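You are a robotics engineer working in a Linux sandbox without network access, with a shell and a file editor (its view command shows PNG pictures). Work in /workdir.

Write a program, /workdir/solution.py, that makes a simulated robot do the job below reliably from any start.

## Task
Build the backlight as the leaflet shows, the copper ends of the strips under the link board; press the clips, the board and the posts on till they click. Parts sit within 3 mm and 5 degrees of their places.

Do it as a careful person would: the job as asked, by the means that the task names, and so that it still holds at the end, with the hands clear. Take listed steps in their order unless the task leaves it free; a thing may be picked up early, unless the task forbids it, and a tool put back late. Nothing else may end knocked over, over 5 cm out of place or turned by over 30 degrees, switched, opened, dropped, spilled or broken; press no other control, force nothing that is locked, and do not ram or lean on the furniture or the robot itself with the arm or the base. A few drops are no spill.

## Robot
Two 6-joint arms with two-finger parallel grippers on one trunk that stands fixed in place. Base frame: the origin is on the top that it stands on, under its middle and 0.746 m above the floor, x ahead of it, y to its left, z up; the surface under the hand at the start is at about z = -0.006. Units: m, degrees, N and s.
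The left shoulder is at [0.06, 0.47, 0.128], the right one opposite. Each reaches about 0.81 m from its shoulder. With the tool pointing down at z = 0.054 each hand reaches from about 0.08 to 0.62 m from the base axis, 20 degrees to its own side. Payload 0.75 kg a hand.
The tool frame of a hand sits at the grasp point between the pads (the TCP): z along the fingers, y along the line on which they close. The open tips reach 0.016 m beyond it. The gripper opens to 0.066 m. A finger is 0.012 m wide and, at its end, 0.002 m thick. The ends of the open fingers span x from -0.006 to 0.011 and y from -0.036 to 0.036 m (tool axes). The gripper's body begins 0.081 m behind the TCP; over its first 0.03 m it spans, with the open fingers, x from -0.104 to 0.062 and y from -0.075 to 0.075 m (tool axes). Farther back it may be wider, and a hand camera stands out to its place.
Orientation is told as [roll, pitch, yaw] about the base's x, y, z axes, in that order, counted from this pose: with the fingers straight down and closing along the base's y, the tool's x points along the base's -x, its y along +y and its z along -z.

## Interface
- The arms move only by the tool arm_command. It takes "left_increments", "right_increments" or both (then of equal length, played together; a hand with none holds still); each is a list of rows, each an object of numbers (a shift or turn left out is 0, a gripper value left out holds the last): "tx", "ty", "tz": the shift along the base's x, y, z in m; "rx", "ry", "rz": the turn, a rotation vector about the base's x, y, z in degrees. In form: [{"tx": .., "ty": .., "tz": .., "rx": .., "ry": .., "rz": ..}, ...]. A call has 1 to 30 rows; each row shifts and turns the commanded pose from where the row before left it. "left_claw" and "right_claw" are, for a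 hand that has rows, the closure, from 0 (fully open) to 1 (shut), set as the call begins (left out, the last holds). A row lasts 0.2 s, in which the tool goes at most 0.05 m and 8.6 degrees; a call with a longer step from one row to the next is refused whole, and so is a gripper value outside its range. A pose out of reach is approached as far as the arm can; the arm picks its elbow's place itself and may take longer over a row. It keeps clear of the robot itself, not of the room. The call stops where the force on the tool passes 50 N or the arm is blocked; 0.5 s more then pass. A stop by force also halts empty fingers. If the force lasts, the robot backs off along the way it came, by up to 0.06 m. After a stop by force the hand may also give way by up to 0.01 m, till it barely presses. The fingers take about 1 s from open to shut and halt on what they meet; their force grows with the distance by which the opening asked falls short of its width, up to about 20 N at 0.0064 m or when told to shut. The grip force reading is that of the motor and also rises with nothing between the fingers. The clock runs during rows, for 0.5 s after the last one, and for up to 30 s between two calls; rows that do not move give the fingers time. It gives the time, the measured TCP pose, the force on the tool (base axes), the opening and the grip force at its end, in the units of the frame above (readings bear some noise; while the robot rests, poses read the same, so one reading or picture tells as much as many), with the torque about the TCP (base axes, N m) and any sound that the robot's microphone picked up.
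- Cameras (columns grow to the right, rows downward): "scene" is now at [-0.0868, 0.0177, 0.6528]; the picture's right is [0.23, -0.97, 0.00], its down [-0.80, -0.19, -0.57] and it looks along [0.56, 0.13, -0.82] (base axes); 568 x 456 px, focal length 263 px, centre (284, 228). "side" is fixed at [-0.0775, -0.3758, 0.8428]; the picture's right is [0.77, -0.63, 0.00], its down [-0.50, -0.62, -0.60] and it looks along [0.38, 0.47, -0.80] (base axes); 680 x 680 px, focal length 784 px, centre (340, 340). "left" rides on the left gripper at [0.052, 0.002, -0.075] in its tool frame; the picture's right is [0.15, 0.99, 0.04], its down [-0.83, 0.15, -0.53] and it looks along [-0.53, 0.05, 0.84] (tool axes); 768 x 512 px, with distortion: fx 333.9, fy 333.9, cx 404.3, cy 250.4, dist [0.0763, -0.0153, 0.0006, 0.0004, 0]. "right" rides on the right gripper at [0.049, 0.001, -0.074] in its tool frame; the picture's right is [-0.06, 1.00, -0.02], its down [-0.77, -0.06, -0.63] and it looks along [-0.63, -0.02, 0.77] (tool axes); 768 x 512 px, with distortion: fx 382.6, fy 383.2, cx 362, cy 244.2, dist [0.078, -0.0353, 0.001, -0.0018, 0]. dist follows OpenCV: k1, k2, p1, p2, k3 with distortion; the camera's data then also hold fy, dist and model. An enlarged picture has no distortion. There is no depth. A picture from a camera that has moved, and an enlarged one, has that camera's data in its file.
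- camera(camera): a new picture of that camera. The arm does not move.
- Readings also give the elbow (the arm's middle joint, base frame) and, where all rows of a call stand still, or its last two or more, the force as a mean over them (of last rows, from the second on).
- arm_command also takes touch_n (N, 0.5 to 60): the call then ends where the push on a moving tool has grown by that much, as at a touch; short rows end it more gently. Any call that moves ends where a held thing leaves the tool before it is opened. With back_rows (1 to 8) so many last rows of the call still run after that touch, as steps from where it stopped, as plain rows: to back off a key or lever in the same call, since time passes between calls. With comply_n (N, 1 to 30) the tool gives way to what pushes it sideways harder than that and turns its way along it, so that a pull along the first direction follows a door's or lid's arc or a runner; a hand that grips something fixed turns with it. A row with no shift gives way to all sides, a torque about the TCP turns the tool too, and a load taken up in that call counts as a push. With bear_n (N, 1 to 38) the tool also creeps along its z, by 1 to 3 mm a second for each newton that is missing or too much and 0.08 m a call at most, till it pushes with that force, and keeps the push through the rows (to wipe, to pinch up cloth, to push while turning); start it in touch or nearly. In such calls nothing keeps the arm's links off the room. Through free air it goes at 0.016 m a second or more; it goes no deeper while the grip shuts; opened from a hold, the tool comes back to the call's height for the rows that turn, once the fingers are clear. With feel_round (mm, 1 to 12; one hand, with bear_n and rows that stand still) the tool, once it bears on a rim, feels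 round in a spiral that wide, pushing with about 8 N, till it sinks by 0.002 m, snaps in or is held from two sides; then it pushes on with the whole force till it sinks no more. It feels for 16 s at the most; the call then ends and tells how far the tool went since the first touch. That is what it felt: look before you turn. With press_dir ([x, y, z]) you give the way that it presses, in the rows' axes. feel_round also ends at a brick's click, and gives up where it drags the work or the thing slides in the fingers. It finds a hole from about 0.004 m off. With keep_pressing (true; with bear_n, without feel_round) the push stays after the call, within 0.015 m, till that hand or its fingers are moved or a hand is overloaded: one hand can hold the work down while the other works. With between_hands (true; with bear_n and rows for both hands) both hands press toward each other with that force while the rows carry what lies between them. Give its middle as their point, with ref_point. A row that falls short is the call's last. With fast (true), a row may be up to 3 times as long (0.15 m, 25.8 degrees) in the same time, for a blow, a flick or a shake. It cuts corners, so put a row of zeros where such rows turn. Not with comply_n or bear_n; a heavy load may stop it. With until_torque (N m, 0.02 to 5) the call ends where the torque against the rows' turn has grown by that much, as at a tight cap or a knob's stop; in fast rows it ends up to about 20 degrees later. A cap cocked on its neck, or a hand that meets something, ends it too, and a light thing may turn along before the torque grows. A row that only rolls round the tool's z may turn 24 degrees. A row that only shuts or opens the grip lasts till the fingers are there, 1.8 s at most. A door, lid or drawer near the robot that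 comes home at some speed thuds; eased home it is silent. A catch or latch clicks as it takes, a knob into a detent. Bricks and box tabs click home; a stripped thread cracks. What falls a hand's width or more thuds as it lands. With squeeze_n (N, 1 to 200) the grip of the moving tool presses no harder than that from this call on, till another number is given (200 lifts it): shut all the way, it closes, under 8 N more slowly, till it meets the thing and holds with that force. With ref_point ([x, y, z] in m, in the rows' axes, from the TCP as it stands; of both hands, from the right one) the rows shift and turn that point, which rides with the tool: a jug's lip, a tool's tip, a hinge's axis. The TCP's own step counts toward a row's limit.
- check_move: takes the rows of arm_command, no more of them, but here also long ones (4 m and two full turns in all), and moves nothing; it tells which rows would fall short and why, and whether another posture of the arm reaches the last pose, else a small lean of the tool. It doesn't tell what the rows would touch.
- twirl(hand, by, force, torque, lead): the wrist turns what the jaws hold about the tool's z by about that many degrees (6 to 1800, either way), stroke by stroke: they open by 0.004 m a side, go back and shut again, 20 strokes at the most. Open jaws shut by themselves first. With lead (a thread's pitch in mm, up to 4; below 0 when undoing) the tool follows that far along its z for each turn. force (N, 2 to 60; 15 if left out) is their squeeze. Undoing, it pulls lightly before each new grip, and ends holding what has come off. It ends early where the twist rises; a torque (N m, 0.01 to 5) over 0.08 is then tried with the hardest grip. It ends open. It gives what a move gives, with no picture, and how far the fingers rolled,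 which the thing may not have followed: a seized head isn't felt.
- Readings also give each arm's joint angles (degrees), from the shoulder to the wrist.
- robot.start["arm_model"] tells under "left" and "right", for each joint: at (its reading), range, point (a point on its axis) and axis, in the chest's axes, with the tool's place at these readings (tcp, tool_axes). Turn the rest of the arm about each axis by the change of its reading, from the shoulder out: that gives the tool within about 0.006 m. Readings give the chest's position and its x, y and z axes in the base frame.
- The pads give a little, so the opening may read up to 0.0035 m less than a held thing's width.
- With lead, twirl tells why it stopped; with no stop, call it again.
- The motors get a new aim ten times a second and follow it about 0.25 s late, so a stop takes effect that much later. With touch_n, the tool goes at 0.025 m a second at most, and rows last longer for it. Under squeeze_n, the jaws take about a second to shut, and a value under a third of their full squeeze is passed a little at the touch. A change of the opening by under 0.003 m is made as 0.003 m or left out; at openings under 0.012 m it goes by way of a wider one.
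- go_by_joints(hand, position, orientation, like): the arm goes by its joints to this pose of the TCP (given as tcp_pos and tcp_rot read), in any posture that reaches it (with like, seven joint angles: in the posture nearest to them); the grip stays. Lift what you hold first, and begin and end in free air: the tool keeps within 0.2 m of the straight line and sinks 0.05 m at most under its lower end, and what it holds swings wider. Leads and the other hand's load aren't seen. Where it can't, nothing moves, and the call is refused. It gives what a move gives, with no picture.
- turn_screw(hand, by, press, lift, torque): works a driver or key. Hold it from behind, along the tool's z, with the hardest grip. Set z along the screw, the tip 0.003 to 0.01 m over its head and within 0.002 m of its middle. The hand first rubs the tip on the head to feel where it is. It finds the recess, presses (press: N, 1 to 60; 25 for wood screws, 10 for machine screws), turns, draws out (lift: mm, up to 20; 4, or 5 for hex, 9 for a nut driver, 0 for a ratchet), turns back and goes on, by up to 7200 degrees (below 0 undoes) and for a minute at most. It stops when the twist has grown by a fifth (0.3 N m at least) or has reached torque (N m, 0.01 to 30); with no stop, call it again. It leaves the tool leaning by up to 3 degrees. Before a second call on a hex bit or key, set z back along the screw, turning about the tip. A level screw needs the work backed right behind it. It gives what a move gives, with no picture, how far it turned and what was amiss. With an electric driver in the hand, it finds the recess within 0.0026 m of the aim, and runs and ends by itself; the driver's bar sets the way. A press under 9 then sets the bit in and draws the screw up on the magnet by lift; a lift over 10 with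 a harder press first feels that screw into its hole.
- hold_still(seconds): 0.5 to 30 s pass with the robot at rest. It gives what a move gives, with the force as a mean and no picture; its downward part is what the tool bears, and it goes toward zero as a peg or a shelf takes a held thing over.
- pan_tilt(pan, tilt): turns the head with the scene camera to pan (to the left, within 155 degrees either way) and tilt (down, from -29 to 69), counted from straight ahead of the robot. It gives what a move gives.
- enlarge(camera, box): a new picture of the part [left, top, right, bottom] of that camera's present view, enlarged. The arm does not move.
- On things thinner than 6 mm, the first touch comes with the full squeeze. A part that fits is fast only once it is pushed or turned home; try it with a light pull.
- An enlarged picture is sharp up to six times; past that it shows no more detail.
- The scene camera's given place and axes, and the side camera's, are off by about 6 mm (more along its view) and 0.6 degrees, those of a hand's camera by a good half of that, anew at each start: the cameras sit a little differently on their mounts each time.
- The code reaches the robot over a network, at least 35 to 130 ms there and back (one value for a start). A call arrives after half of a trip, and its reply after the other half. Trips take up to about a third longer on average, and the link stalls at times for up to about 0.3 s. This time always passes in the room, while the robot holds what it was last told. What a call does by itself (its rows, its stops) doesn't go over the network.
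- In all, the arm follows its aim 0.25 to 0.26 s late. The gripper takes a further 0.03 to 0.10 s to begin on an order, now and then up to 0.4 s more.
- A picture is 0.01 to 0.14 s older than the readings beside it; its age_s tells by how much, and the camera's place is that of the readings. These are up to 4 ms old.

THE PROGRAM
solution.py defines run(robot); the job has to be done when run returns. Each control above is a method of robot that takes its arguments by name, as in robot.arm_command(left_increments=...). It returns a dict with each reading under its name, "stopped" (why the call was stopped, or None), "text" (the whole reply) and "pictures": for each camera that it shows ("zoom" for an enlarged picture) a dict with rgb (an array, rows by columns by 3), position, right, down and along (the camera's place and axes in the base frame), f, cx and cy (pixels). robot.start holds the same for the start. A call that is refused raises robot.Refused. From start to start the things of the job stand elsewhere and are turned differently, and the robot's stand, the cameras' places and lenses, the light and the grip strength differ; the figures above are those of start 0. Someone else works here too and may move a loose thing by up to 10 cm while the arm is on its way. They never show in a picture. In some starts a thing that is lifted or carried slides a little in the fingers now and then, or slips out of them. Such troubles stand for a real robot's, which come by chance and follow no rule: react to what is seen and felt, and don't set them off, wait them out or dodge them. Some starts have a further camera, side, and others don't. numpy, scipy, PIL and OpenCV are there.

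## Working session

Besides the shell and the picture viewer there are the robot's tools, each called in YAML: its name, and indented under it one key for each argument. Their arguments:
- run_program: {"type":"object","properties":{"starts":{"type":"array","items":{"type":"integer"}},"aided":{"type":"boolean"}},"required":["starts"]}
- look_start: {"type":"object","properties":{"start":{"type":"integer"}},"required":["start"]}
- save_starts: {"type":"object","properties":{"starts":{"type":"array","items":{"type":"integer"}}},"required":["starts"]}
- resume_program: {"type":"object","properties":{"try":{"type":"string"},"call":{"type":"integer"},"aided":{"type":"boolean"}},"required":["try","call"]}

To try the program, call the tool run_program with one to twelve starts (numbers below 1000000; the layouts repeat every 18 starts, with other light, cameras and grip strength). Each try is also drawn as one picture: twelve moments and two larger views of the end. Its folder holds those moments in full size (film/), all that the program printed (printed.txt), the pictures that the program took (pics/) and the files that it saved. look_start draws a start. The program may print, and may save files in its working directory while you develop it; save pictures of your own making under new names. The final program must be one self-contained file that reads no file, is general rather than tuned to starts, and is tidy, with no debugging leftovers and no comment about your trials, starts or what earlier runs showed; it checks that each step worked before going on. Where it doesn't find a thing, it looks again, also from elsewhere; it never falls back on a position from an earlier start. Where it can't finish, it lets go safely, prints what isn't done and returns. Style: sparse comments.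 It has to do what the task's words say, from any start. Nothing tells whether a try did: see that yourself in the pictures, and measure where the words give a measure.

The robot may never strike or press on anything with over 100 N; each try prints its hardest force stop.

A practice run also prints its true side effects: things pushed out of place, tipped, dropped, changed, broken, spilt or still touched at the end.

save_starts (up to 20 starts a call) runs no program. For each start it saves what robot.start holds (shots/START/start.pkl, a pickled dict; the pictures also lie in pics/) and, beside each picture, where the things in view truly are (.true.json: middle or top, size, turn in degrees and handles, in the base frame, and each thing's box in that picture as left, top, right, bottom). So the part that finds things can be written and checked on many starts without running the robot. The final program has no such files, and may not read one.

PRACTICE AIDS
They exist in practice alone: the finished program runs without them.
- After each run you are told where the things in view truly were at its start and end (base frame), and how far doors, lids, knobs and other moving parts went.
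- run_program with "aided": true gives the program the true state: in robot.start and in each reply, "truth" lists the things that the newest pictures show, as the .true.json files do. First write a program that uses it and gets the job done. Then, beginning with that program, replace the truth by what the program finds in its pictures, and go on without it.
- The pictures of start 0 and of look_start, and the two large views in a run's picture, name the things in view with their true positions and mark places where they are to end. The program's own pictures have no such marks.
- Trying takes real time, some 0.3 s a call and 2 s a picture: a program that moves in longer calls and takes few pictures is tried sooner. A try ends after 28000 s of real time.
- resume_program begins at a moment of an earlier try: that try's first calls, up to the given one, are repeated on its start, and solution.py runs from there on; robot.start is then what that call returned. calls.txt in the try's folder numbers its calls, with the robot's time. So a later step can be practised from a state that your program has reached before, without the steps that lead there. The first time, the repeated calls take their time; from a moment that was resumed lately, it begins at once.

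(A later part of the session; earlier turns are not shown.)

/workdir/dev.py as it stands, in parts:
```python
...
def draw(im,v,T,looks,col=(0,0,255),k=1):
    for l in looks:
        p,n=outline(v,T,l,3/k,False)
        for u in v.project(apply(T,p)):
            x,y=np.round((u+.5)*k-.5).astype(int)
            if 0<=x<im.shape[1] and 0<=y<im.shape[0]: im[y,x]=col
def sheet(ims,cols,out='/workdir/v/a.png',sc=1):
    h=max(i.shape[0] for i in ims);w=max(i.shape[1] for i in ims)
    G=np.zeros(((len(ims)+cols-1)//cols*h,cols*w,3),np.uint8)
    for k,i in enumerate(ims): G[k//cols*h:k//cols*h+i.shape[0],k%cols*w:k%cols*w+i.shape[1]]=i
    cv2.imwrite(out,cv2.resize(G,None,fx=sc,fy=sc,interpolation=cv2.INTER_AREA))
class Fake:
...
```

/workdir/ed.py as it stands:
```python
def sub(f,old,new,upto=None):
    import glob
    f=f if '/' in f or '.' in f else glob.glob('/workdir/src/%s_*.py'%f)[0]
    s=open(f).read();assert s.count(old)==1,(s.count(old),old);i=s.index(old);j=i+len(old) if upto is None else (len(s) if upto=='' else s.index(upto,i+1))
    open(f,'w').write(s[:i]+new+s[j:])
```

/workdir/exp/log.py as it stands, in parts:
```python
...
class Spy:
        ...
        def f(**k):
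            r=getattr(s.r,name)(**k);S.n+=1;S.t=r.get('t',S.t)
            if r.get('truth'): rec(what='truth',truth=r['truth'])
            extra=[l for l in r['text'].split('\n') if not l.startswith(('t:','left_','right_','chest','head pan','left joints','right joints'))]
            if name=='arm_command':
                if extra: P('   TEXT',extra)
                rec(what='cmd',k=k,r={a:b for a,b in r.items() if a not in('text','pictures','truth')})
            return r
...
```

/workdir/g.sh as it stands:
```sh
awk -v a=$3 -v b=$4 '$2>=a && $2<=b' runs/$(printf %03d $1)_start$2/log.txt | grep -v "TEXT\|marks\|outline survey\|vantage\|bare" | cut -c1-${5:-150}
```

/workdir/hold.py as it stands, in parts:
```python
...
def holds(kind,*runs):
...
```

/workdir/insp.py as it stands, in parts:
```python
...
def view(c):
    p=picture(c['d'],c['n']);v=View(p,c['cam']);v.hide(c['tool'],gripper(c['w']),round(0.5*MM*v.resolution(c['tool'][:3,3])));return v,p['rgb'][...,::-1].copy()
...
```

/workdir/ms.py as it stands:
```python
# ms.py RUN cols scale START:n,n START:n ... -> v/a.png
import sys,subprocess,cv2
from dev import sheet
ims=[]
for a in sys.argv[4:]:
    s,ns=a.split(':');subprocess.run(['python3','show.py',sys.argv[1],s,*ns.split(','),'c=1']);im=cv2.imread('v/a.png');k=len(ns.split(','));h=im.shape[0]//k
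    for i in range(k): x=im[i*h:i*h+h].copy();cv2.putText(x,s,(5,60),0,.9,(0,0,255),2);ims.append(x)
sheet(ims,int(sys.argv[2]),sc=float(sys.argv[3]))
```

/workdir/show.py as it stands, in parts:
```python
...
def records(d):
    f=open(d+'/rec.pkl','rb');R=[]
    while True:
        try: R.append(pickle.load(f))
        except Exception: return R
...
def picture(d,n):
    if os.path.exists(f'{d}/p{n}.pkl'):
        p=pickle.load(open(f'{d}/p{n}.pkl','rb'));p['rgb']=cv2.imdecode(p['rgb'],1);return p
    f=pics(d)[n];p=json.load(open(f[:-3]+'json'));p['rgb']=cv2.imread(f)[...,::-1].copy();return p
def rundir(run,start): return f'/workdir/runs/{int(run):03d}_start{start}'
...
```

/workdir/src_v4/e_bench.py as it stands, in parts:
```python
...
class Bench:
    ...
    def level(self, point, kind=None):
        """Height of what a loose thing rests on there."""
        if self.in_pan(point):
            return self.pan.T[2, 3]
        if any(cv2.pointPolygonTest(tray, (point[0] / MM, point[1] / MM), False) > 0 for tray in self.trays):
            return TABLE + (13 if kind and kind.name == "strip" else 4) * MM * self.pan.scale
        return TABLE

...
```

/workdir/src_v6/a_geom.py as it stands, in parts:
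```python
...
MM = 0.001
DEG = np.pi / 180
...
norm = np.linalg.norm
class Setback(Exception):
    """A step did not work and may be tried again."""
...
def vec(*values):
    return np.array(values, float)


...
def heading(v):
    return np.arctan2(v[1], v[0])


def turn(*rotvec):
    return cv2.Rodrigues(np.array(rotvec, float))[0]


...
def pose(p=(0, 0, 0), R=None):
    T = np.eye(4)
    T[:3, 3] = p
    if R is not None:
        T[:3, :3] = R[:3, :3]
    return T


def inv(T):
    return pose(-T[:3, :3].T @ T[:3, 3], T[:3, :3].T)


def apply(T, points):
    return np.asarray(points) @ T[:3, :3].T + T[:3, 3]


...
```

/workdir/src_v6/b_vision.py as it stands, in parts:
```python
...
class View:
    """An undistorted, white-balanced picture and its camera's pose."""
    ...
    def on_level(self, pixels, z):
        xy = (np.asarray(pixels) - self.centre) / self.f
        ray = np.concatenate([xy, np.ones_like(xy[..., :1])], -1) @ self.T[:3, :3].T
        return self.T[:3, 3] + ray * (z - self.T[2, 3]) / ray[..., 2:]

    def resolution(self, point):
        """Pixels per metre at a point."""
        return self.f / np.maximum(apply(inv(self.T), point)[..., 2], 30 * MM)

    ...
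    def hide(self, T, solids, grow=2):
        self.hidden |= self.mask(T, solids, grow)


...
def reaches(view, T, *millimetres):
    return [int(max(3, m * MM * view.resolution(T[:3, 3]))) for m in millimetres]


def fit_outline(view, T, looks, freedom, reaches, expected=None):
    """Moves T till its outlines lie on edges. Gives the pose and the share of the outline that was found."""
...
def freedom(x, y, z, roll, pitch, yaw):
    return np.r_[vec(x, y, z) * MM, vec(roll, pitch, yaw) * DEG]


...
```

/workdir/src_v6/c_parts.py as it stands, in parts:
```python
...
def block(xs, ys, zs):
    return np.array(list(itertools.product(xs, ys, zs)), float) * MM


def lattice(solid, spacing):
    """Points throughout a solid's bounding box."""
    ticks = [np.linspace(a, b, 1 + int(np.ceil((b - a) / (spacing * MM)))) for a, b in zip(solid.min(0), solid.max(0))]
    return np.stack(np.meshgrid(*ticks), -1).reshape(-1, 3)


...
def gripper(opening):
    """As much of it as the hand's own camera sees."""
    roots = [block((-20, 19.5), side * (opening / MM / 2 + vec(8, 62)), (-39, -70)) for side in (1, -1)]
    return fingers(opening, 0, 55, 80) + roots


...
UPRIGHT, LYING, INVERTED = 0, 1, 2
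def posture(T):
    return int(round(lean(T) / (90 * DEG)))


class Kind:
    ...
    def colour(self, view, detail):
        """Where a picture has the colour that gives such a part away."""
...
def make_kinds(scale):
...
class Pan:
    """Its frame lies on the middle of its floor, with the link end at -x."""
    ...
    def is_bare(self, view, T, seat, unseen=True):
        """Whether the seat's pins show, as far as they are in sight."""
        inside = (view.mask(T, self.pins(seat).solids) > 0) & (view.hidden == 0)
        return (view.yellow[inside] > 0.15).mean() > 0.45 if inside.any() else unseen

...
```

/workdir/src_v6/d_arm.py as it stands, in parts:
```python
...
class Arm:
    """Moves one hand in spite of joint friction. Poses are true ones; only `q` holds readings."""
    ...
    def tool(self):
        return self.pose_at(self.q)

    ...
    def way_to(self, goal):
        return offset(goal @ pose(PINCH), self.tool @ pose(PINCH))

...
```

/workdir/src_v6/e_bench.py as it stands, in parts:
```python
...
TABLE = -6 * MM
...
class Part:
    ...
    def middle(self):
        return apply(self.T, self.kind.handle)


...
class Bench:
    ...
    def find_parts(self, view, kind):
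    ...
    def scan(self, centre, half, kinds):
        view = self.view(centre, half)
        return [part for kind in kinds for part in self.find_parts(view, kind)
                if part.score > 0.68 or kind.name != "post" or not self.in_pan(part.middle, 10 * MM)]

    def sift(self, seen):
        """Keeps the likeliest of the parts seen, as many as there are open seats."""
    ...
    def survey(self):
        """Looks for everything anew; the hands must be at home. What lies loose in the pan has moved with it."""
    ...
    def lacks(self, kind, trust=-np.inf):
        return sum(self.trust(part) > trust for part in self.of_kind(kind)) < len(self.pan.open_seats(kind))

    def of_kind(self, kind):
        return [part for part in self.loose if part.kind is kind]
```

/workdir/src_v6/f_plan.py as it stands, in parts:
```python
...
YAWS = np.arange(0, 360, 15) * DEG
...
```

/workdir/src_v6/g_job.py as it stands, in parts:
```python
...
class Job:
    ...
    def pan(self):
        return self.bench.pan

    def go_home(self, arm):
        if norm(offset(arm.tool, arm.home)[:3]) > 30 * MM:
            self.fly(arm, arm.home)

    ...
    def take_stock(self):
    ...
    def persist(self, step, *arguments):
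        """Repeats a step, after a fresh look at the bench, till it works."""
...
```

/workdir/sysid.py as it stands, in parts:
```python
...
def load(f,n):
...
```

```bash
cd /workdir; for s in 54 56; do grep "SURVEY\|STEP\|FITTED\|took" runs/017_start$s/log.txt | head -16 | cut -c1-110; done; python3 ms.py 17 4 0.8 54:99,230 56:68,137
```

```text
  79  52 SURVEY scale 1.058 [286.5 102.4] s0(361,319)85 s0(342,418)83 s0(339,375)83 b0(306,-276)82 p1(394,-193
  79  52 STEP strip 0 take left [359.1 318.6] pitch 0 q [-26.0 18.0 111.0 -3.0 48.0 134.0] 
  99  61   took w-1.0 True
  99  61 STEP strip 0 fit left [305.3 33.5] pitch -1 q [-60.0 45.0 67.0 -4.0 66.0 91.0] seat 2
 123  78 FITTED strip True False
 123  78 STEP strip 0 secure - pitch 0
 126  81 FITTED secure
 126  81 STEP strip 0 take left [345.8 418.8] pitch 0 q [-8.0 12.0 120.0 -3.0 46.0 -16.0] 
 144  92   took w-1.0 True
 144  92 STEP strip 0 fit left [279.1 98.2] pitch 0 q [-59.0 33.0 88.0 -3.0 57.0 -88.0] seat 1
 156 101 SURVEY scale 1.058 [286.6 102.6] b0(307,-277)82 s0(340,376)81 p1(395,-194)84 c0(334,-150)84 c0(257,-1
 156 101 STEP strip 0 take left [343.5 376.4] pitch 0 q [-17.0 13.0 119.0 -3.0 46.0 -27.0] 
 173 110   took w-1.0 True
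 173 110 STEP strip 0 fit left [248.9 162.1] pitch 0 q [-58.0 22.0 105.0 -3.0 51.0 -87.0] seat 0
 206 131 FITTED strip True False
 206 131 STEP strip 0 secure - pitch 0
  79  52 SURVEY scale 0.937 [312.4 102.3] s0(298,492)82 s0(341,423)81 s0(355,377)81 b1(346,-258)65 c0(231,-209
  79  52 STEP strip 0 take left [301.9 492.1] pitch 0 q [5.0 5.0 128.0 2.0 45.0 8.0] 
  94  61   took w-1.4 True
  94  61 STEP strip 0 fit left [317.0 164.3] pitch 1 q [-52.0 28.0 97.0 4.0 52.0 127.0] seat 2
 108  70 SURVEY scale 0.937 [312.4 102.3] s0(341,423)81 s0(355,377)77 s0(342,270)73 b1(346,-258)65 c0(231,-209
 108  70 STEP strip 0 take left [344.8 423.5] pitch 0 q [-9.0 13.0 119.0 2.0 46.0 -3.0] 
 125  79   took w-1.4 True
 125  79 STEP strip 0 fit left [318.2 102.5] pitch 1 q [-57.0 36.0 84.0 3.0 58.0 123.0] seat 1
 151  95 FITTED strip True False
 151  95 STEP strip 0 secure - pitch 0
 155  98 FITTED secure
 155  98 STEP strip 0 take left [358.5 377.5] pitch 0 q [-17.0 16.0 115.0 2.0 48.0 -16.0] 
 174 109   took w-1.4 True
 174 109 STEP strip 0 fit left [327.0 41.6] pitch 0 q [-59.0 46.0 65.0 1.0 67.0 -58.0] seat 0
 201 127 FITTED strip True False
 201 127 STEP strip 0 secure - pitch 0
```

View /workdir/v/a.png

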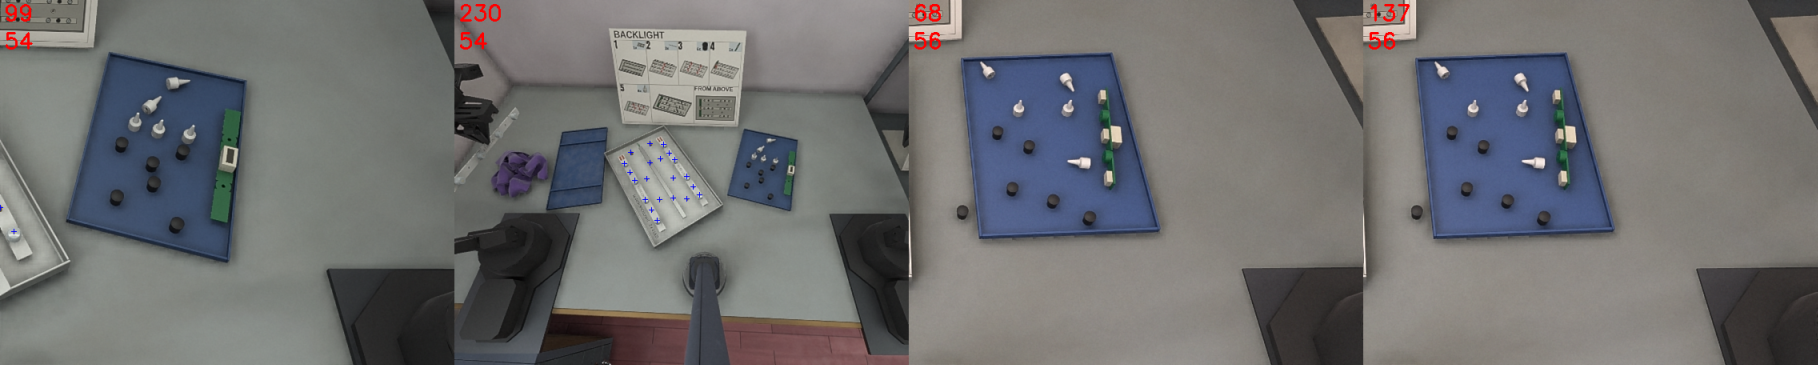

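```bash
cd /workdir && cat > ev.py <<'EOF'
# ev.py RUN START n1 n2 [kind letter]: compact events
import sys,re
o=[];k=sys.argv[5] if sys.argv[5:] else 'scbp'
for l in open(f'runs/{int(sys.argv[1]):03d}_start{sys.argv[2]}/log.txt'):
    w=l.split()
    if len(w)<3 or not w[1].isdigit() or not int(sys.argv[3])<=int(w[1])<=int(sys.argv[4]): continue
    if w[2]=='SURVEY': o.append('\n%s SV %s'%(w[1],' '.join(x for x in w[5:] if x[0] in k)))
    elif w[2]=='STEP': o.append('|%s %s%s %s %s'%(w[1],w[3][0],w[4],w[5],re.sub(r'\.\d','',' '.join([w[6][0]]+w[7:9]+w[10:11]+w[-1:]*('seat' in l)))))
    elif w[2]=='SETBACK': o.append('!'+' '.join(w[3:9]).split('[')[0])
    elif w[2]=='hold': o.append('h(%s/%s)'%(w[-2][2:],w[-1][2:]))
print(*o)
EOF
python3 ev.py 17 54 131 300 s; python3 ev.py 17 56 127 220 s;  python3 ev.py 17 60 64 200 s; python3 ms.py 17 4 0.85 54:100,185 56:69,138 60:69,150
```

```text
|131 s0 secure - pitch 0 |138 s0 take l [258 56] 0 h(52/56) |148 s0 fit l [274 92] 3 1 h(54/55) h(52/53) !the strip does not go onto 
187 SV s0(259,58)93 |187 s0 fit l [267 98] 2 1 h(51/47) h(53/51) !the strip does not go onto 
233 SV  !no loose strip is to be 
300 SV 
|127 s0 secure - pitch 0 |130 s0 take l [344 273] 0 !the strip is not where it 
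139 SV  !no loose strip is to be 
216 SV 
!DROPPED strip at  
70 SV s0(326,413)80 s0(344,460)78 s0(339,309)66 |70 s0 take l [329 413] 0 h(93/93) |80 s0 fit l [320 93] 1 1 h(85/86) |96 s0 secure - pitch 0 |99 s0 take l [347 460] 0 h(88/88) |110 s0 fit l [259 89] 1 0 h(91/90) |126 s0 secure - pitch 0 |129 s0 take l [337 308] 0 !the fingers did not get the 
151 SV s0(341,308)68 |151 s0 take l [344 308] 0 !the fingers did not get the 
171 SV s0(344,307)67 |171 s0 take l [341 306] 0 h(59/65) |184 s0 fit l [380 94] -4 2 h(64/62)
```

View /workdir/v/a.png

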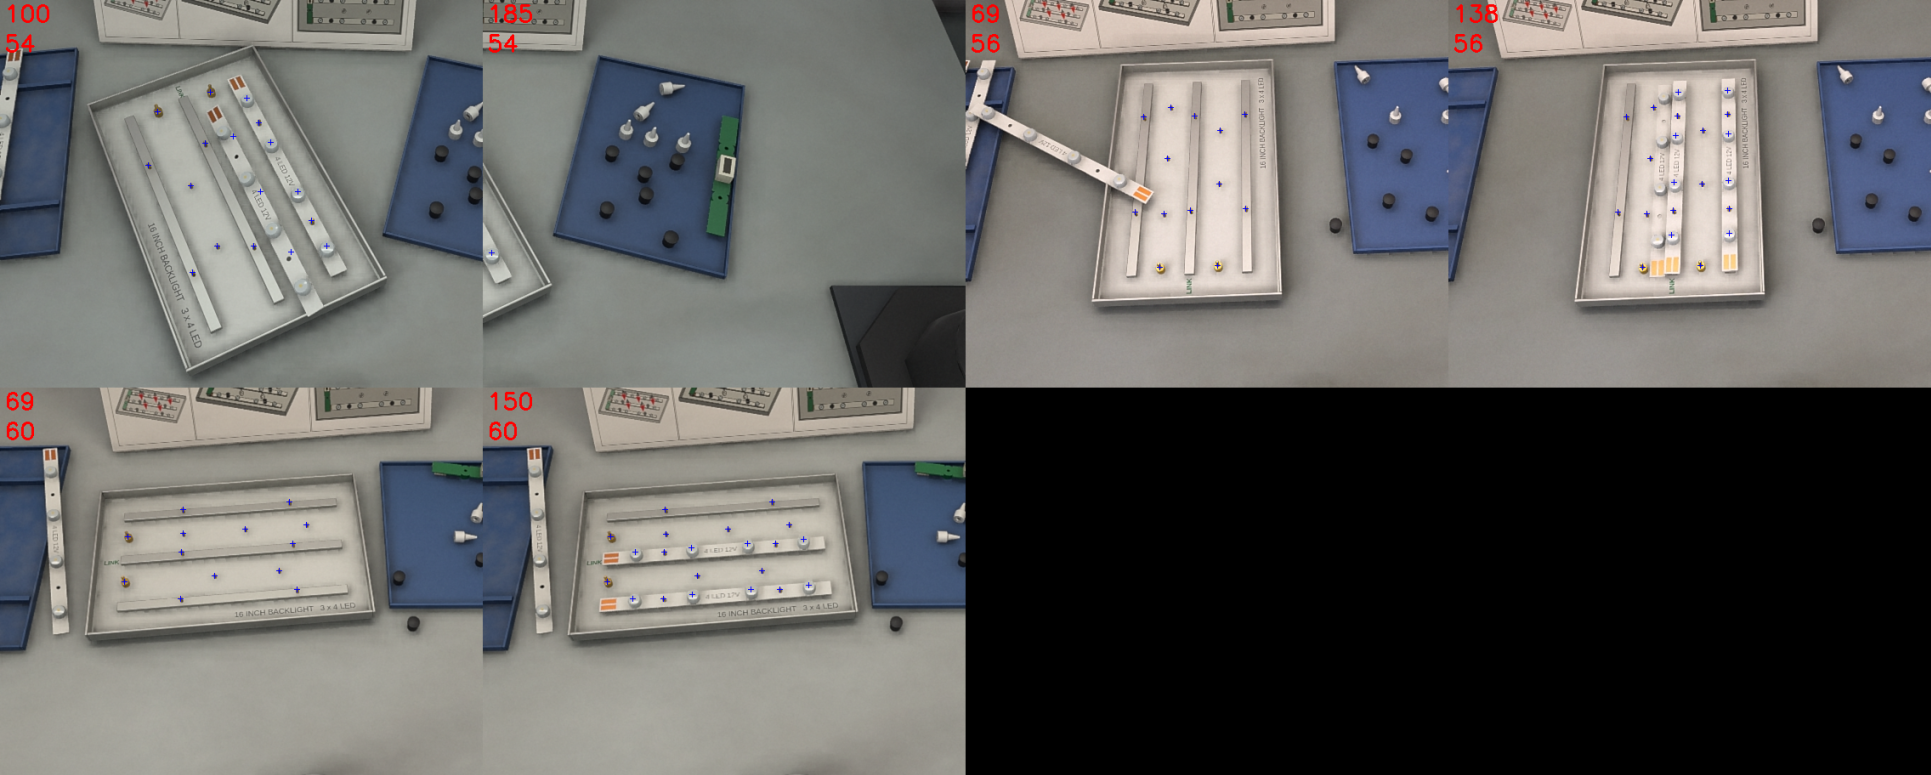

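```bash
cd /workdir && python3 ev.py 17 57 173 330 c; python3 ev.py 17 60 381 530 c;  python3 ev.py 17 63 345 670 c; python3 ev.py 17 62 666 830 x;python3 ev.py 17 62 1130 1250 p; for a in 57:180:200 60:385:410 63:526:575 62:670:705 54:140:150; do IFS=: read s x y <<< $a; python3 -c "
from show import *
print($s,[(r['n'],r['where'][-1]) for r in records(rundir(17,$s)) if r['what']=='look' and $x<=r['n']<=$y])"; done
```

```text
!DROPPED clip at  
179 SV c0(252,-274)84 c0(309,-121)83 c0(204,-106)83 c0(194,-184)82 c0(235,-189)82 c1(186,-53)81 |179 c1 take r [190 -52] -31 !the fingers did not get the 
200 SV c1(181,-53)100 c0(251,-273)83 c0(308,-121)83 c0(203,-106)83 c0(234,-189)82 c0(194,-184)82 |200 c1 take r [184 -53] 0 !the fingers did not get the 
218 SV c1(181,-55)99 c0(251,-273)84 c0(308,-121)83 c0(203,-106)83 c0(194,-184)82 c0(234,-189)82 |218 c1 take r [189 -53] 22 !the fingers did not get the 
236 SV c1(179,-55)88 c0(251,-274)83 c0(203,-106)83 c0(308,-121)83 c0(194,-184)83 c0(234,-189)82 |236 c1 take r [185 -53] -42 !the fingers did not get the 
259 SV c1(173,-55)84 c0(252,-274)84 c0(308,-121)83 c0(203,-106)83 c0(194,-184)82 c0(234,-189)82 |259 c1 take r [181 -52] 32 !the fingers did not get the 
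282 SV c1(167,-58)98 c0(252,-274)84 c0(308,-121)83 c0(204,-106)83 c0(194,-184)83 c0(235,-189)82 |282 c1 take r [171 -56] -32 |286 c1 take l [166 -52] -41 h(22/46) |312 c1 put l [423 361] 34 |318 c0 take l [415 361] 0 h(98/00) |327 c0 fit l [320 134] 0 5
!DROPPED clip at  
387 SV c1(274,-46)80 c1(440,-311)75 |387 c1 take l [266 -46] 22 !the fingers did not get the 
412 SV c1(274,-46)96 c1(440,-311)76 |412 c1 take l [265 -47] 31 !the fingers did not get the 
437 SV c1(278,-46)98 c0(441,-311)75 |437 c1 take l [272 -46] -42 |440 c1 take r [288 -41] 0 !the fingers did not get the 
465 SV c1(283,-42)94 c1(440,-311)76 |465 c1 take r [279 -44] -32 !the fingers did not get the 
487 SV c1(283,-42)95 c1(440,-311)75 |487 c1 take r [290 -39] 22 !the fingers did not get the 
509 SV c1(279,-42)86 c1(440,-312)75 |509 c1 take r [272 -46] 22 !the fingers did not get the 
530 SV c1(279,-41)86 c1(440,-311)75 |530 c1 take r [276 -43] -32
!DROPPED clip at  
369 SV c0(359,-147)85 c0(253,-82)84 c1(304,206)75 |369 c1 take l [306 204] 0 h(89/91) |378 c1 put l [134 95] -5 |384 c1 take l [125 100] 32 h(98/97) |395 c1 put l [127 99] -51 |401 c0 take l [136 95] 0 h(00/00) |411 c0 fit l [259 185] 0 3 h(95/95) |427 c0 secure - pitch 0 |446 c0 take r [362 -147] 0 h(00/00) |460 c0 put r [121 -7] 0 |465 c0 take l [122 -7] 0 h(98/98) |474 c0 fit l [333 196] -2 4 h(97/99) |489 c0 secure - pitch 0 |510 c0 take l [253 -82] -14 h(98/00) |521 c0 fit l [356 49] -16 7 h(97/97) !a pin is not where it 
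550 SV c0(254,-80)100 |550 c0 fit l [423 59] -16 8 h(94/92) |573 c0 secure - pitch 0 !no loose clip is to be
!DROPPED post at  
690 SV  |690 p1 take l [366 187] -22 !the fingers did not get the 
708 SV  |708 p1 take l [381 180] 0 !the fingers did not get the 
729 SV  |729 p1 take l [380 178] -22 !the post is not where it 
738 SV  |738 p1 take l [380 178] -22 !the post is not where it 
765 SV  |765 p1 take l [384 175] 0 !the fingers did not get the 
786 SV  |786 p1 take l [381 175] -22 !the post is not where it 
813 SV  |813 p1 take r [222 -290] 22 h(76/78) |823 p1 put r [346 -228] -45 |828 p0 take r [356 -230] 0
|1137 p1 take l [388 171] 0 !the fingers did not get the 
1175 SV p1(386,168)82 |1175 p1 take l [389 166] 0 !the fingers did not get the 
1214 SV p1(385,169)82 |1214 p1 take l [383 170] -22 !the fingers did not get the 
1233 SV p1(395,163)71 |1233 p1 take l [398 161] 0
57 [(183, 'inspect')]
60 [(391, 'inspect')]
63 [(526, 'aim'), (552, 'approach'), (554, 'aim'), (567, 'fit')]
62 [(693, 'inspect')]
54 [(141, 'inspect'), (148, 'take'), (150, 'approach')]
```

```bash
cd /workdir && python3 ms.py 17 3 0.75 57:183 60:391 63:526 62:693 54:141,148; sh g.sh 17 60 391 405 | grep -v outline | cut -c1-80; python3 ev.py 17 63 290 346 c; python3 -c "
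from show import *
print([(r['n'],round(r['r']['left_gripper_width']*1000,1),r['r']['left_ft_force'][2]) for r in records(rundir(17,60)) if r['what']=='cmd' and 391<=r['n']<=405])"
```

```text
 650 391    search clip 0.74 [-0.1 0.9 0.0][0.0 -0.0 7.0]
 653 392    settled 0 [-0.1 -0.3 0.6][-0.4 -0.3 -0.3]
 655 393    settled 1 [-4.4 -1.0 11.3][-0.6 -0.3 -0.1]
 657 395    settled 2 [0.4 0.3 -0.7][0.1 0.7 0.2]
 659 396    settled 1 [0.6 -0.9 -0.7][0.7 0.7 0.2]
 660 397    settled 1 [0.2 -1.6 8.8][0.7 0.9 -0.0]
 662 398    settled 1 [0.0 1.0 0.1][0.7 0.8 0.1]
 664 400    settled 2 [0.6 0.3 0.8][0.1 -0.2 0.0]
 670 404    settled 4 [0.3 -1.5 4.6][0.3 -0.5 0.1]
 672 405 SETBACK the fingers did not get the clip ['add', 'take']
h(99/00) |292 c0 fit l [260 184] 0 3 !DROPPED clip at  
319 SV c0(356,-225)85 c0(359,-147)85 c0(253,-82)84 |319 c0 take r [358 -219] 14 h(00/00) |327 c0 put r [125 -7] 16 |333 c0 take l [122 -7] 0 h(99/99) |342 c0 fit l [332 197] 0 4 !DROPPED clip at 
[(392, 23.0, 2.0), (393, 22.0, 14.3), (394, 23.0, 0.5), (395, 23.0, -2.8), (396, 23.0, -1.0), (397, 22.2, 8.0), (398, 22.7, -1.7), (399, 23.0, -0.7), (400, 23.0, -0.6), (401, 23.0, 3.6), (402, 23.0, 4.0), (403, 22.7, 4.9), (404, 22.7, 6.7), (405, 23.0, -3.6)]
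```

View /workdir/v/a.png

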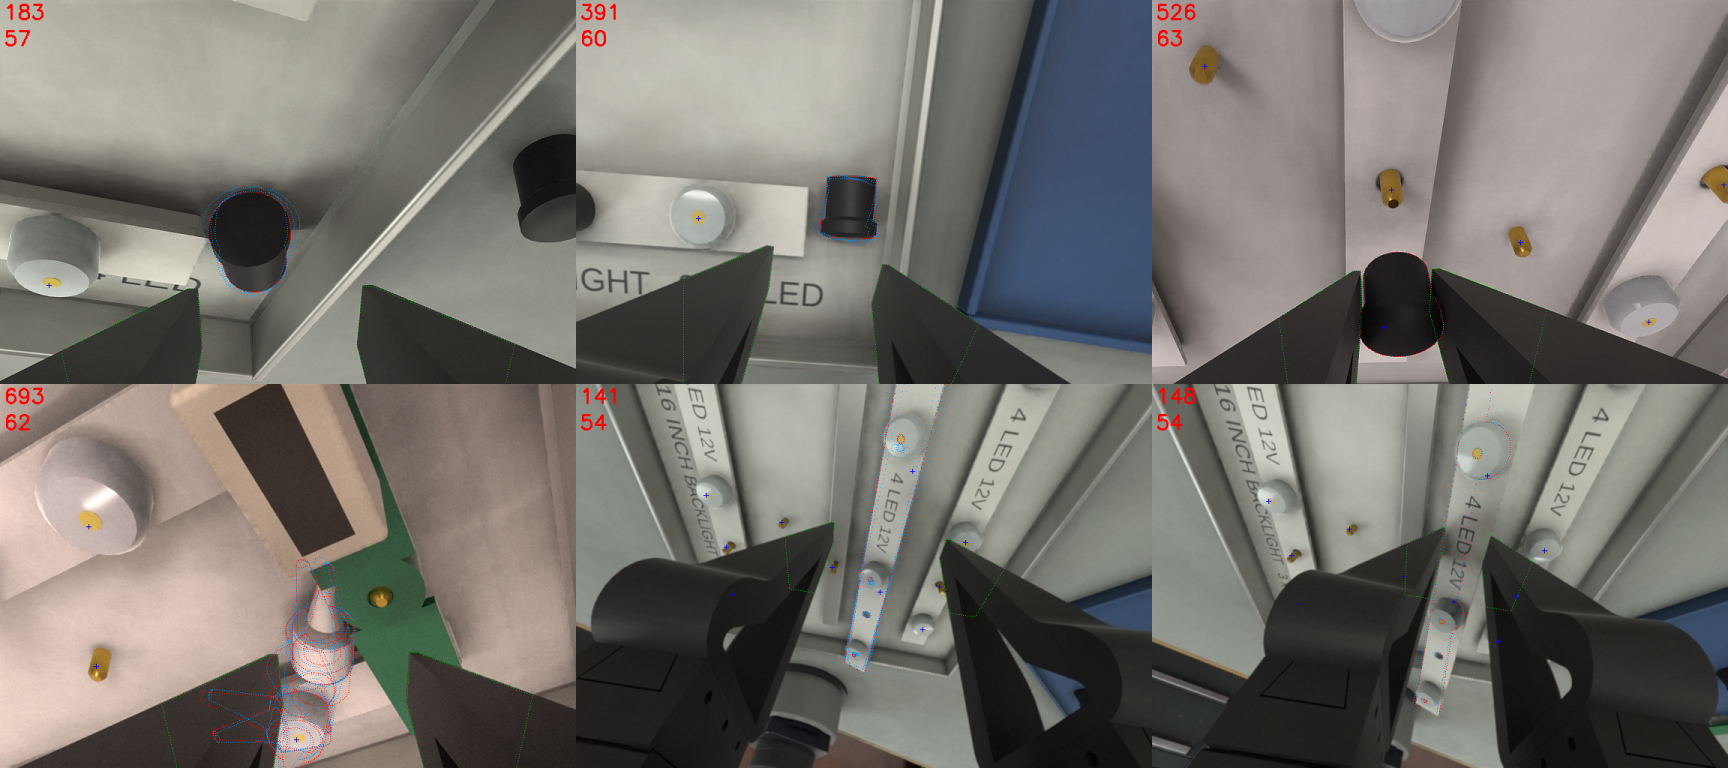

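```bash
cd /workdir && sh g.sh 17 63 521 527 | cut -c1-100; grep -h "outline aim" runs/01[47]_start*/log.txt | awk '{print $6}' | sort -n | head -12 | tr '\n' ' '; cat hold.py | head -30; grep -h "bear 3" runs/014_start36/log.txt | grep -o "w.*" | sort | uniq -c | sort -rn | head -5
```

```text
 820 521    search clip 0.69 [0.0 0.0 0.0][0.0 0.0 0.0]
 820 521    hold [0.0 0.3 -0.0][-0.1 0.9 0.0] 0.98 1.00
 820 521   took w-1.6 True
 820 521 STEP clip 0 fit left [356.2 49.2] pitch -16 q [-52.0 40.0 76.0 -11.0 47.0 32.0] seat 7
 824 523    outline check_pan x 0.96 [1.6 -0.5 -0.8][-0.3 0.3 0.2]
 827 525    settled 1 [0.5 -1.4 0.7][-0.5 -0.5 0.2]
 827 526    search clip 0.68 [-1.0 -2.0 0.0][0.0 0.0 0.0]
 827 526    hold [-0.0 0.0 0.0][-0.0 0.3 0.0] 0.97 0.97
 827 526    outline aim x 0.39 [0.7 -0.2 -0.2][0.0 -0.0 0.0]
 827 526 SETBACK a pin is not where it was ['add', 'fit', 'aim']
0.39 0.45 0.47 0.47 0.48 0.48 0.52 0.53 0.53 0.56 0.56 0.56 # logged measure_hold views
from insp import *
def holds(kind,*runs):
    out=[]
    for run in runs:
        for d in sorted(glob.glob(f'/workdir/runs/{run:03d}_start*')):
            first=None
            for r in records(d):
                if r['what']!='look': continue
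                if 'inspect' in r['where']: first=None
                if r['kind']==kind and r['where'][-1] in('approach','aim'):
                    first=r['held'] if first is None else first
                    out.append(dict(r,d=d,name='%d/%s/%d'%(run,d.split('start')[1],r['n']),first=first))
    return out
      5 w14.5
      4 w13.8
      4 w0.0
      3 w6.5
      3 w18.0
```

```bash
cd /workdir && cat > /tmp/p.py <<'EOF'
from ed import sub
sub('g','''            if share < 0.4:
                raise Setback("a pin is not where it was")''','''            if share < 0.25 or not self.pan.is_bare(view, pan, seat):
                raise Setback("a pin is not where it was")''')
sub('g','''    def take_stock(self):''','''    def take_stock(self):
        """Looks over the bench anew. A part that has slipped out is the next to be dealt with."""
        lost = None
        for arm in self.arms:
            place = arm.tool[:3, 3]
            self.go_home(arm)
            if arm.load and arm.width < 0.5 * MM:
                self.bench.loose.remove(arm.load)
                lost, arm.load, self.last_seen = arm.load.kind, None, place
            elif arm.load and arm.width < arm.load.kind.width - 6 * MM:
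                arm.load.fumbles += 2
        self.bench.survey()
        self.current = min(self.bench.of_kind(lost), key=lambda part: norm(part.middle - self.last_seen), default=None)

''',upto='    def persist(')
sub('e','WORK_AREA = block((50, 600), (-520, 620), (-20, 60))','WORK_AREA = block((-60, 650), (-580, 660), (-20, 60))')
sub('e','''        kinds = [kind for kind in (clip, post) if self.lacks(kind, 0.55)]
        for centre in lattice(block((150, 500), (-420, 500), [0]), 185) if kinds else ():
            seen += self.scan(centre, (0.105, 0.11), kinds)
        self.sift(seen)
''','''        for centre in sorted(lattice(block((20, 560), (-440, 480), [0]), 185), key=lambda p: norm(p - (0.3, -0.1, 0))):
            if kinds := [kind for kind in (clip, post) if self.lacks(kind, 0.6)]:
                seen += self.scan(centre, (0.11, 0.11), kinds)
                self.sift(seen)
''')
sub('f','''def pitch_in_hand(held):
    """The hand's pitch at which a part held like this is upright."""
    return np.arctan2(held[0, 2], -held[2, 2])
''','''def by_its_ends(held):
    return abs(held[1, 2]) > 0.7


def pitch_in_hand(held):
    """The hand's pitch at which a part held like this is upright."""
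    return np.pi / 2 if by_its_ends(held) else np.arctan2(held[0, 2], -held[2, 2])
''')
sub('f','''        else:
            yaws = heading(T[:, 2]) + YAWS[::12] if posture(T) == LYING else YAWS
''','''        elif posture(T) == LYING:
            yaws = heading(T[:, 2]) + YAWS[::6 if self.kind.name == "clip" else 12]
        else:
            yaws = YAWS
''')
sub('f','''            return (step.arm.name, pitch, self.kind.name == "strip" and held[1, 1] > 0), (abs(pitch) + 25) // 50
''','''            way_round = held[1, 1] > 0 if self.kind.name == "strip" else by_its_ends(held)
            return (step.arm.name, pitch, way_round), (abs(pitch) + 25) // 50
''')
sub('f','''        return tuple(np.round(shape.ravel(), 2)), posture(step.T)
''','''        return (step.arm is None, *np.round(shape.ravel(), 2)), posture(step.T)
''')
sub('g','''        roll = 0.5 if kind.round else 2
''','''        tilts = {"strip": (12, 2), "board": (2, 2)}.get(kind.name, (0.5, 0.5))
''')
sub('g','''0.5, 0.3, 0.3, roll, roll, 1.5)''','''0.5, 0.3, 0.3, *tilts, 1.5)''')
sub('g','''2, 0.7, 0.3, roll, roll, 20)''','''2, 0.7, 0.3, *tilts, 20)''')
EOF
python3 -c "exec(open('/tmp/p.py').read())"; cat insp.py | head -20
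cat > /tmp/q.py <<'EOF'
from hold import *
H=holds('strip',17,14)
def meas(r,rolls,tilt):
    kind=make_kinds(r['scale'])[0];view=View(picture(r['d'],r['n']),r['cam']);view.hide(r['tool'],gripper(r['w']),2)
    pads=pose(R=turn(np.pi/2,0,0));view.T,expected=pads@inv(r['tool'])@r['cam'],pads@r['first']
    best=max((fit_outline(view,expected@pose(R=turn(a*DEG,0,0)),kind.looks,freedom(2,.7,.3,tilt,2,20),reaches(view,expected,1.5,1,.7,.5),expected) for a in rolls),key=lambda f:f[1])
    h=inv(pads)@best[0]
    return best[1],np.arcsin(h[1,2])/DEG,(apply(h,vec((-60,0,0),(80,0,0))*MM*r['scale'])-apply(r['first'],vec((-60,0,0),(80,0,0))*MM*r['scale'])).ravel()/MM
for r in H:
    if r['where'][-1]!='aim': continue
    a=meas(r,[0],2);b=meas(r,[-20,-10,0,10,20],12)
    if a[0]<.8 or abs(b[1])>2.5 or np.abs(a[2]-b[2]).max()>.4: print(r['name'],'%.2f %.0f'%a[:2],a[2],'| %.2f %.0f'%b[:2],b[2])
print(len(H))
EOF
python3 -c "exec(open('/tmp/q.py').read())"
```

```text
# cases(runs): logged inspect views -> (name, picture, cam, tool, w, scale, kind name, posture, failed)
from show import *
import re
def cases(*runs):
    out=[]
    for run in runs:
        for d in sorted(glob.glob(f'/workdir/runs/{run:03d}_start*')):
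            L=[l.split() for l in open(d+'/log.txt')];steps=[(int(w[1]),w[3],int(w[4])) for w in L if len(w)>5 and w[2]=='STEP' and w[5]=='take']
            fails={int(w[1]) for w in L if 'SETBACK' in w and 'seen' in w}
            for r in records(d):
                if r['what']=='look' and 'inspect' in r['where']:
                    _,k,po=[s for s in steps if s[0]<r['n']][-1]
                    out.append(dict(r,d=d,name='%d/%s/%d'%(run,d.split('start')[1],r['n']),kind=k,posture=po,failed=r['n'] in fails))
    return out
def view(c):
    p=picture(c['d'],c['n']);v=View(p,c['cam']);v.hide(c['tool'],gripper(c['w']),round(0.5*MM*v.resolution(c['tool'][:3,3])));return v,p['rgb'][...,::-1].copy()
if __name__=='__main__':
    C=[c for c in cases(*map(int,sys.argv[1:])) if c['kind'] in('clip','post')];print(len(C))
    ims=[];last=None
    for c in C:
17/54/66 0.59 -0 [ -0.3  -0.3   1.3  -0.3   0.2   0.4] | 0.60 0 [ -0.4  -0.3   1.4  -0.4   0.1   0.5]
17/54/152 0.55 -21 [  0.3  -0.2  -1.3   0.2   0.2  -0.3] | 0.55 -22 [  0.3  -0.2  -1.3   0.2   0.2  -0.3]
17/54/168 0.53 -22 [  0.3  -0.7  -1.9   0.2   0.8   0.4] | 0.53 -23 [  0.4  -0.7  -2.0   0.2   0.8   0.4]
17/54/191 0.45 -23 [  0.3  -1.7  -2.5   0.1   1.2   1.3] | 0.52 -25 [  0.3  -1.2  -2.5   0.1   1.4   1.3]
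17/54/212 0.52 -26 [  0.2  -1.4  -2.1   0.0   1.5   1.4] | 0.52 -26 [  0.2  -1.4  -2.3   0.0   1.5   1.4]
17/55/65 0.78 1 [ -0.2   0.2   0.2  -0.2   0.1   0.5] | 0.78 1 [ -0.2   0.2   0.2  -0.2   0.1   0.6]
17/55/115 0.89 -6 [  0.1  -0.2  -0.2   0.1   0.2  -0.0] | 0.89 -6 [  0.1  -0.2  -0.2   0.1   0.1  -0.0]
17/56/114 0.93 -0 [  0.1   0.1  -0.3   0.1  -0.1   0.1] | 0.93 0 [ -0.1  -0.0   0.3  -0.1  -0.1   0.2]
17/57/111 0.58 0 [  0.0   0.1   0.0   0.0   0.2  -0.0] | 0.86 1 [ -0.1   0.0   0.2  -0.1   0.0   0.5]
17/60/188 0.62 1 [  0.1  -0.5  -0.9   0.2   0.0  -0.3] | 0.64 -1 [  0.2  -0.3  -1.0   0.3   0.1  -0.4]
17/63/65 0.77 1 [  0.0   0.0  -0.1   0.1   0.0  -0.4] | 0.77 1 [  0.0   0.0  -0.1   0.1   0.0  -0.4]
17/63/93 0.78 1 [  0.1  -0.0  -0.1   0.1  -0.2  -0.5] | 0.80 1 [  0.1  -0.0  -0.1   0.1  -0.2  -0.5]
14/36/67 0.58 1 [  0.0  -0.1  -0.6   0.0   0.1  -0.1] | 0.58 1 [  0.0  -0.1  -0.6   0.0   0.1  -0.1]
14/36/97 0.54 1 [  0.6   0.3  -0.8   0.6   0.7  -2.8] | 0.62 1 [  0.6   0.4  -0.8   0.6   1.3  -2.8]
14/36/132 0.56 0 [  0.6   0.1  -2.8   0.6   0.6  -2.6] | 0.56 0 [  0.6   0.1  -2.8   0.6   0.6  -2.6]
14/45/93 0.80 1 [ -0.0   0.0  -0.1  -0.0  -0.0  -0.4] | 0.78 1 [ -0.0   0.0  -0.1  -0.0  -0.0  -0.4]
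14/48/67 0.65 -1 [ -0.0   0.0  -0.0  -0.0  -0.1   0.0] | 0.66 -2 [ -0.0   0.3  -0.4  -0.0  -0.0  -0.1]
14/50/68 0.69 -0 [  0.1   0.1  -0.3   0.1   0.0  -0.7] | 0.70 -0 [  0.1   0.1  -0.3   0.1   0.0  -0.7]
14/50/97 0.66 -0 [ -0.0   0.2  -0.1  -0.0   0.1  -0.1] | 0.66 -0 [ -0.0   0.2  -0.1  -0.0   0.2  -0.1]
14/50/129 0.62 -0 [  0.0   0.0   0.0   0.0  -0.0   0.0] | 0.89 0 [ -0.1   0.0   0.1  -0.1  -0.1  -0.1]
14/59/66 0.56 1 [  0.4   0.4  -0.4   0.4  -0.3   0.4] | 0.55 1 [  0.4   0.4  -0.5   0.4  -0.3   0.4]
14/61/68 0.56 -2 [  0.1   0.2  -0.4   0.1   0.3  -0.2] | 0.84 -2 [ -0.1   0.0  -0.1  -0.1   0.2   0.0]
14/61/98 0.62 -1 [  0.1   0.2  -0.5   0.1   0.4  -0.2] | 0.62 -2 [  0.1   0.2  -0.5   0.1   0.5  -0.2]
122
```

```bash
cd /workdir && cat > /tmp/p.py <<'EOF'
from ed import sub
sub('g','''        tilts = {"strip": (12, 2), "board": (2, 2)}.get(kind.name, (0.5, 0.5))
''','''        roll = 0.5 if kind.round else 2
''')
sub('g','''0.5, 0.3, 0.3, *tilts, 1.5)''','''0.5, 0.3, 0.3, roll, roll, 1.5)''')
sub('g','''2, 0.7, 0.3, *tilts, 20)''','''2, 0.7, 0.3, roll, roll, 20)''')
sub('g','''            if norm(arm.way_to(goal)[:2]) < 3 * MM and -arm.way_to(goal)[2] < 2.5 * MM + shift / 7:
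''','''            short = 4 * MM if part.kind.name == "strip" else 2.5 * MM + shift / 7
            if norm(arm.way_to(goal)[:2]) < 3 * MM and -arm.way_to(goal)[2] < short:
''')
sub('c','''        """The pose with these axes that has the handle over a point and touches a level."""
''','''        """The pose with these axes that has the handle over a point and touches a level. A strip lies flat."""
        R = turn(0, 0, heading(R[:, 0])) if self.name == "strip" else R
''')
sub('f','''spins if pitch < 25 * DEG else ()):''','''spins if pitch < 25 * DEG and abs(held[1, 2]) < 0.2 else ()):''')
sub('f','''            way_round = held[1, 1] > 0 if self.kind.name == "strip" else by_its_ends(held)
            return (step.arm.name, pitch, way_round), (abs(pitch) + 25) // 50
''','''            way_round = self.kind.name == "strip" and held[1, 1] > 0
            return (step.arm.name, pitch, way_round, abs(held[1, 2]) < 0.2), (abs(pitch) + 25) // 50
''')
EOF
python3 -c "exec(open('/tmp/p.py').read())"
cat > t21.py <<'EOF'
# strip finding in given views
from show import *
def trial(run,s,n,kind=0):
    d=rundir(run,s);r=[r for r in records(d) if r['n']==n and r['what'] in('scene','look')][0]
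    f=Fake(s%18,[]);B=Bench(f,[Arm(f,'left'),Arm(f,'right')]);B.pan=Pan(r['scale'],r['pan'])
    for a,b in zip(B.pan.seats,r['filled']): a.filled=b
    p=picture(d,n);v=View(p,r['cam']);k=B.pan.kinds[kind]
    if 'tool' in r: v.hide(r['tool'],gripper(r['w']),2)
    F=list(B.find_parts(v,k));im=p['rgb'][...,::-1].copy()
    im[k.colour(v,v.resolution(v.on_level(v.size/2,TABLE)))>0]=(255,0,255)
    for q in F: draw(im,v,q.T,k.looks)
    print(run,s,n,*['(%d,%d,%d)%d'%(*q.middle[:2]/MM,heading(q.T[:,0])/DEG,q.score*100) for q in F]);return im,v
if __name__=='__main__':
    n43=[r['n'] for r in records(rundir(13,43)) if r['what']=='scene'][-2]
    sheet([trial(*a)[0] for a in((17,54,100),(17,56,138),(13,43,n43),(17,54,299),(17,56,69),(17,60,69))],3)
EOF
python3 t21.py
```

```text
17 54 100
17 56 138
13 43 459
17 54 299
17 56 69 (342,270,60)73
17 60 69 (339,309,-165)66
```

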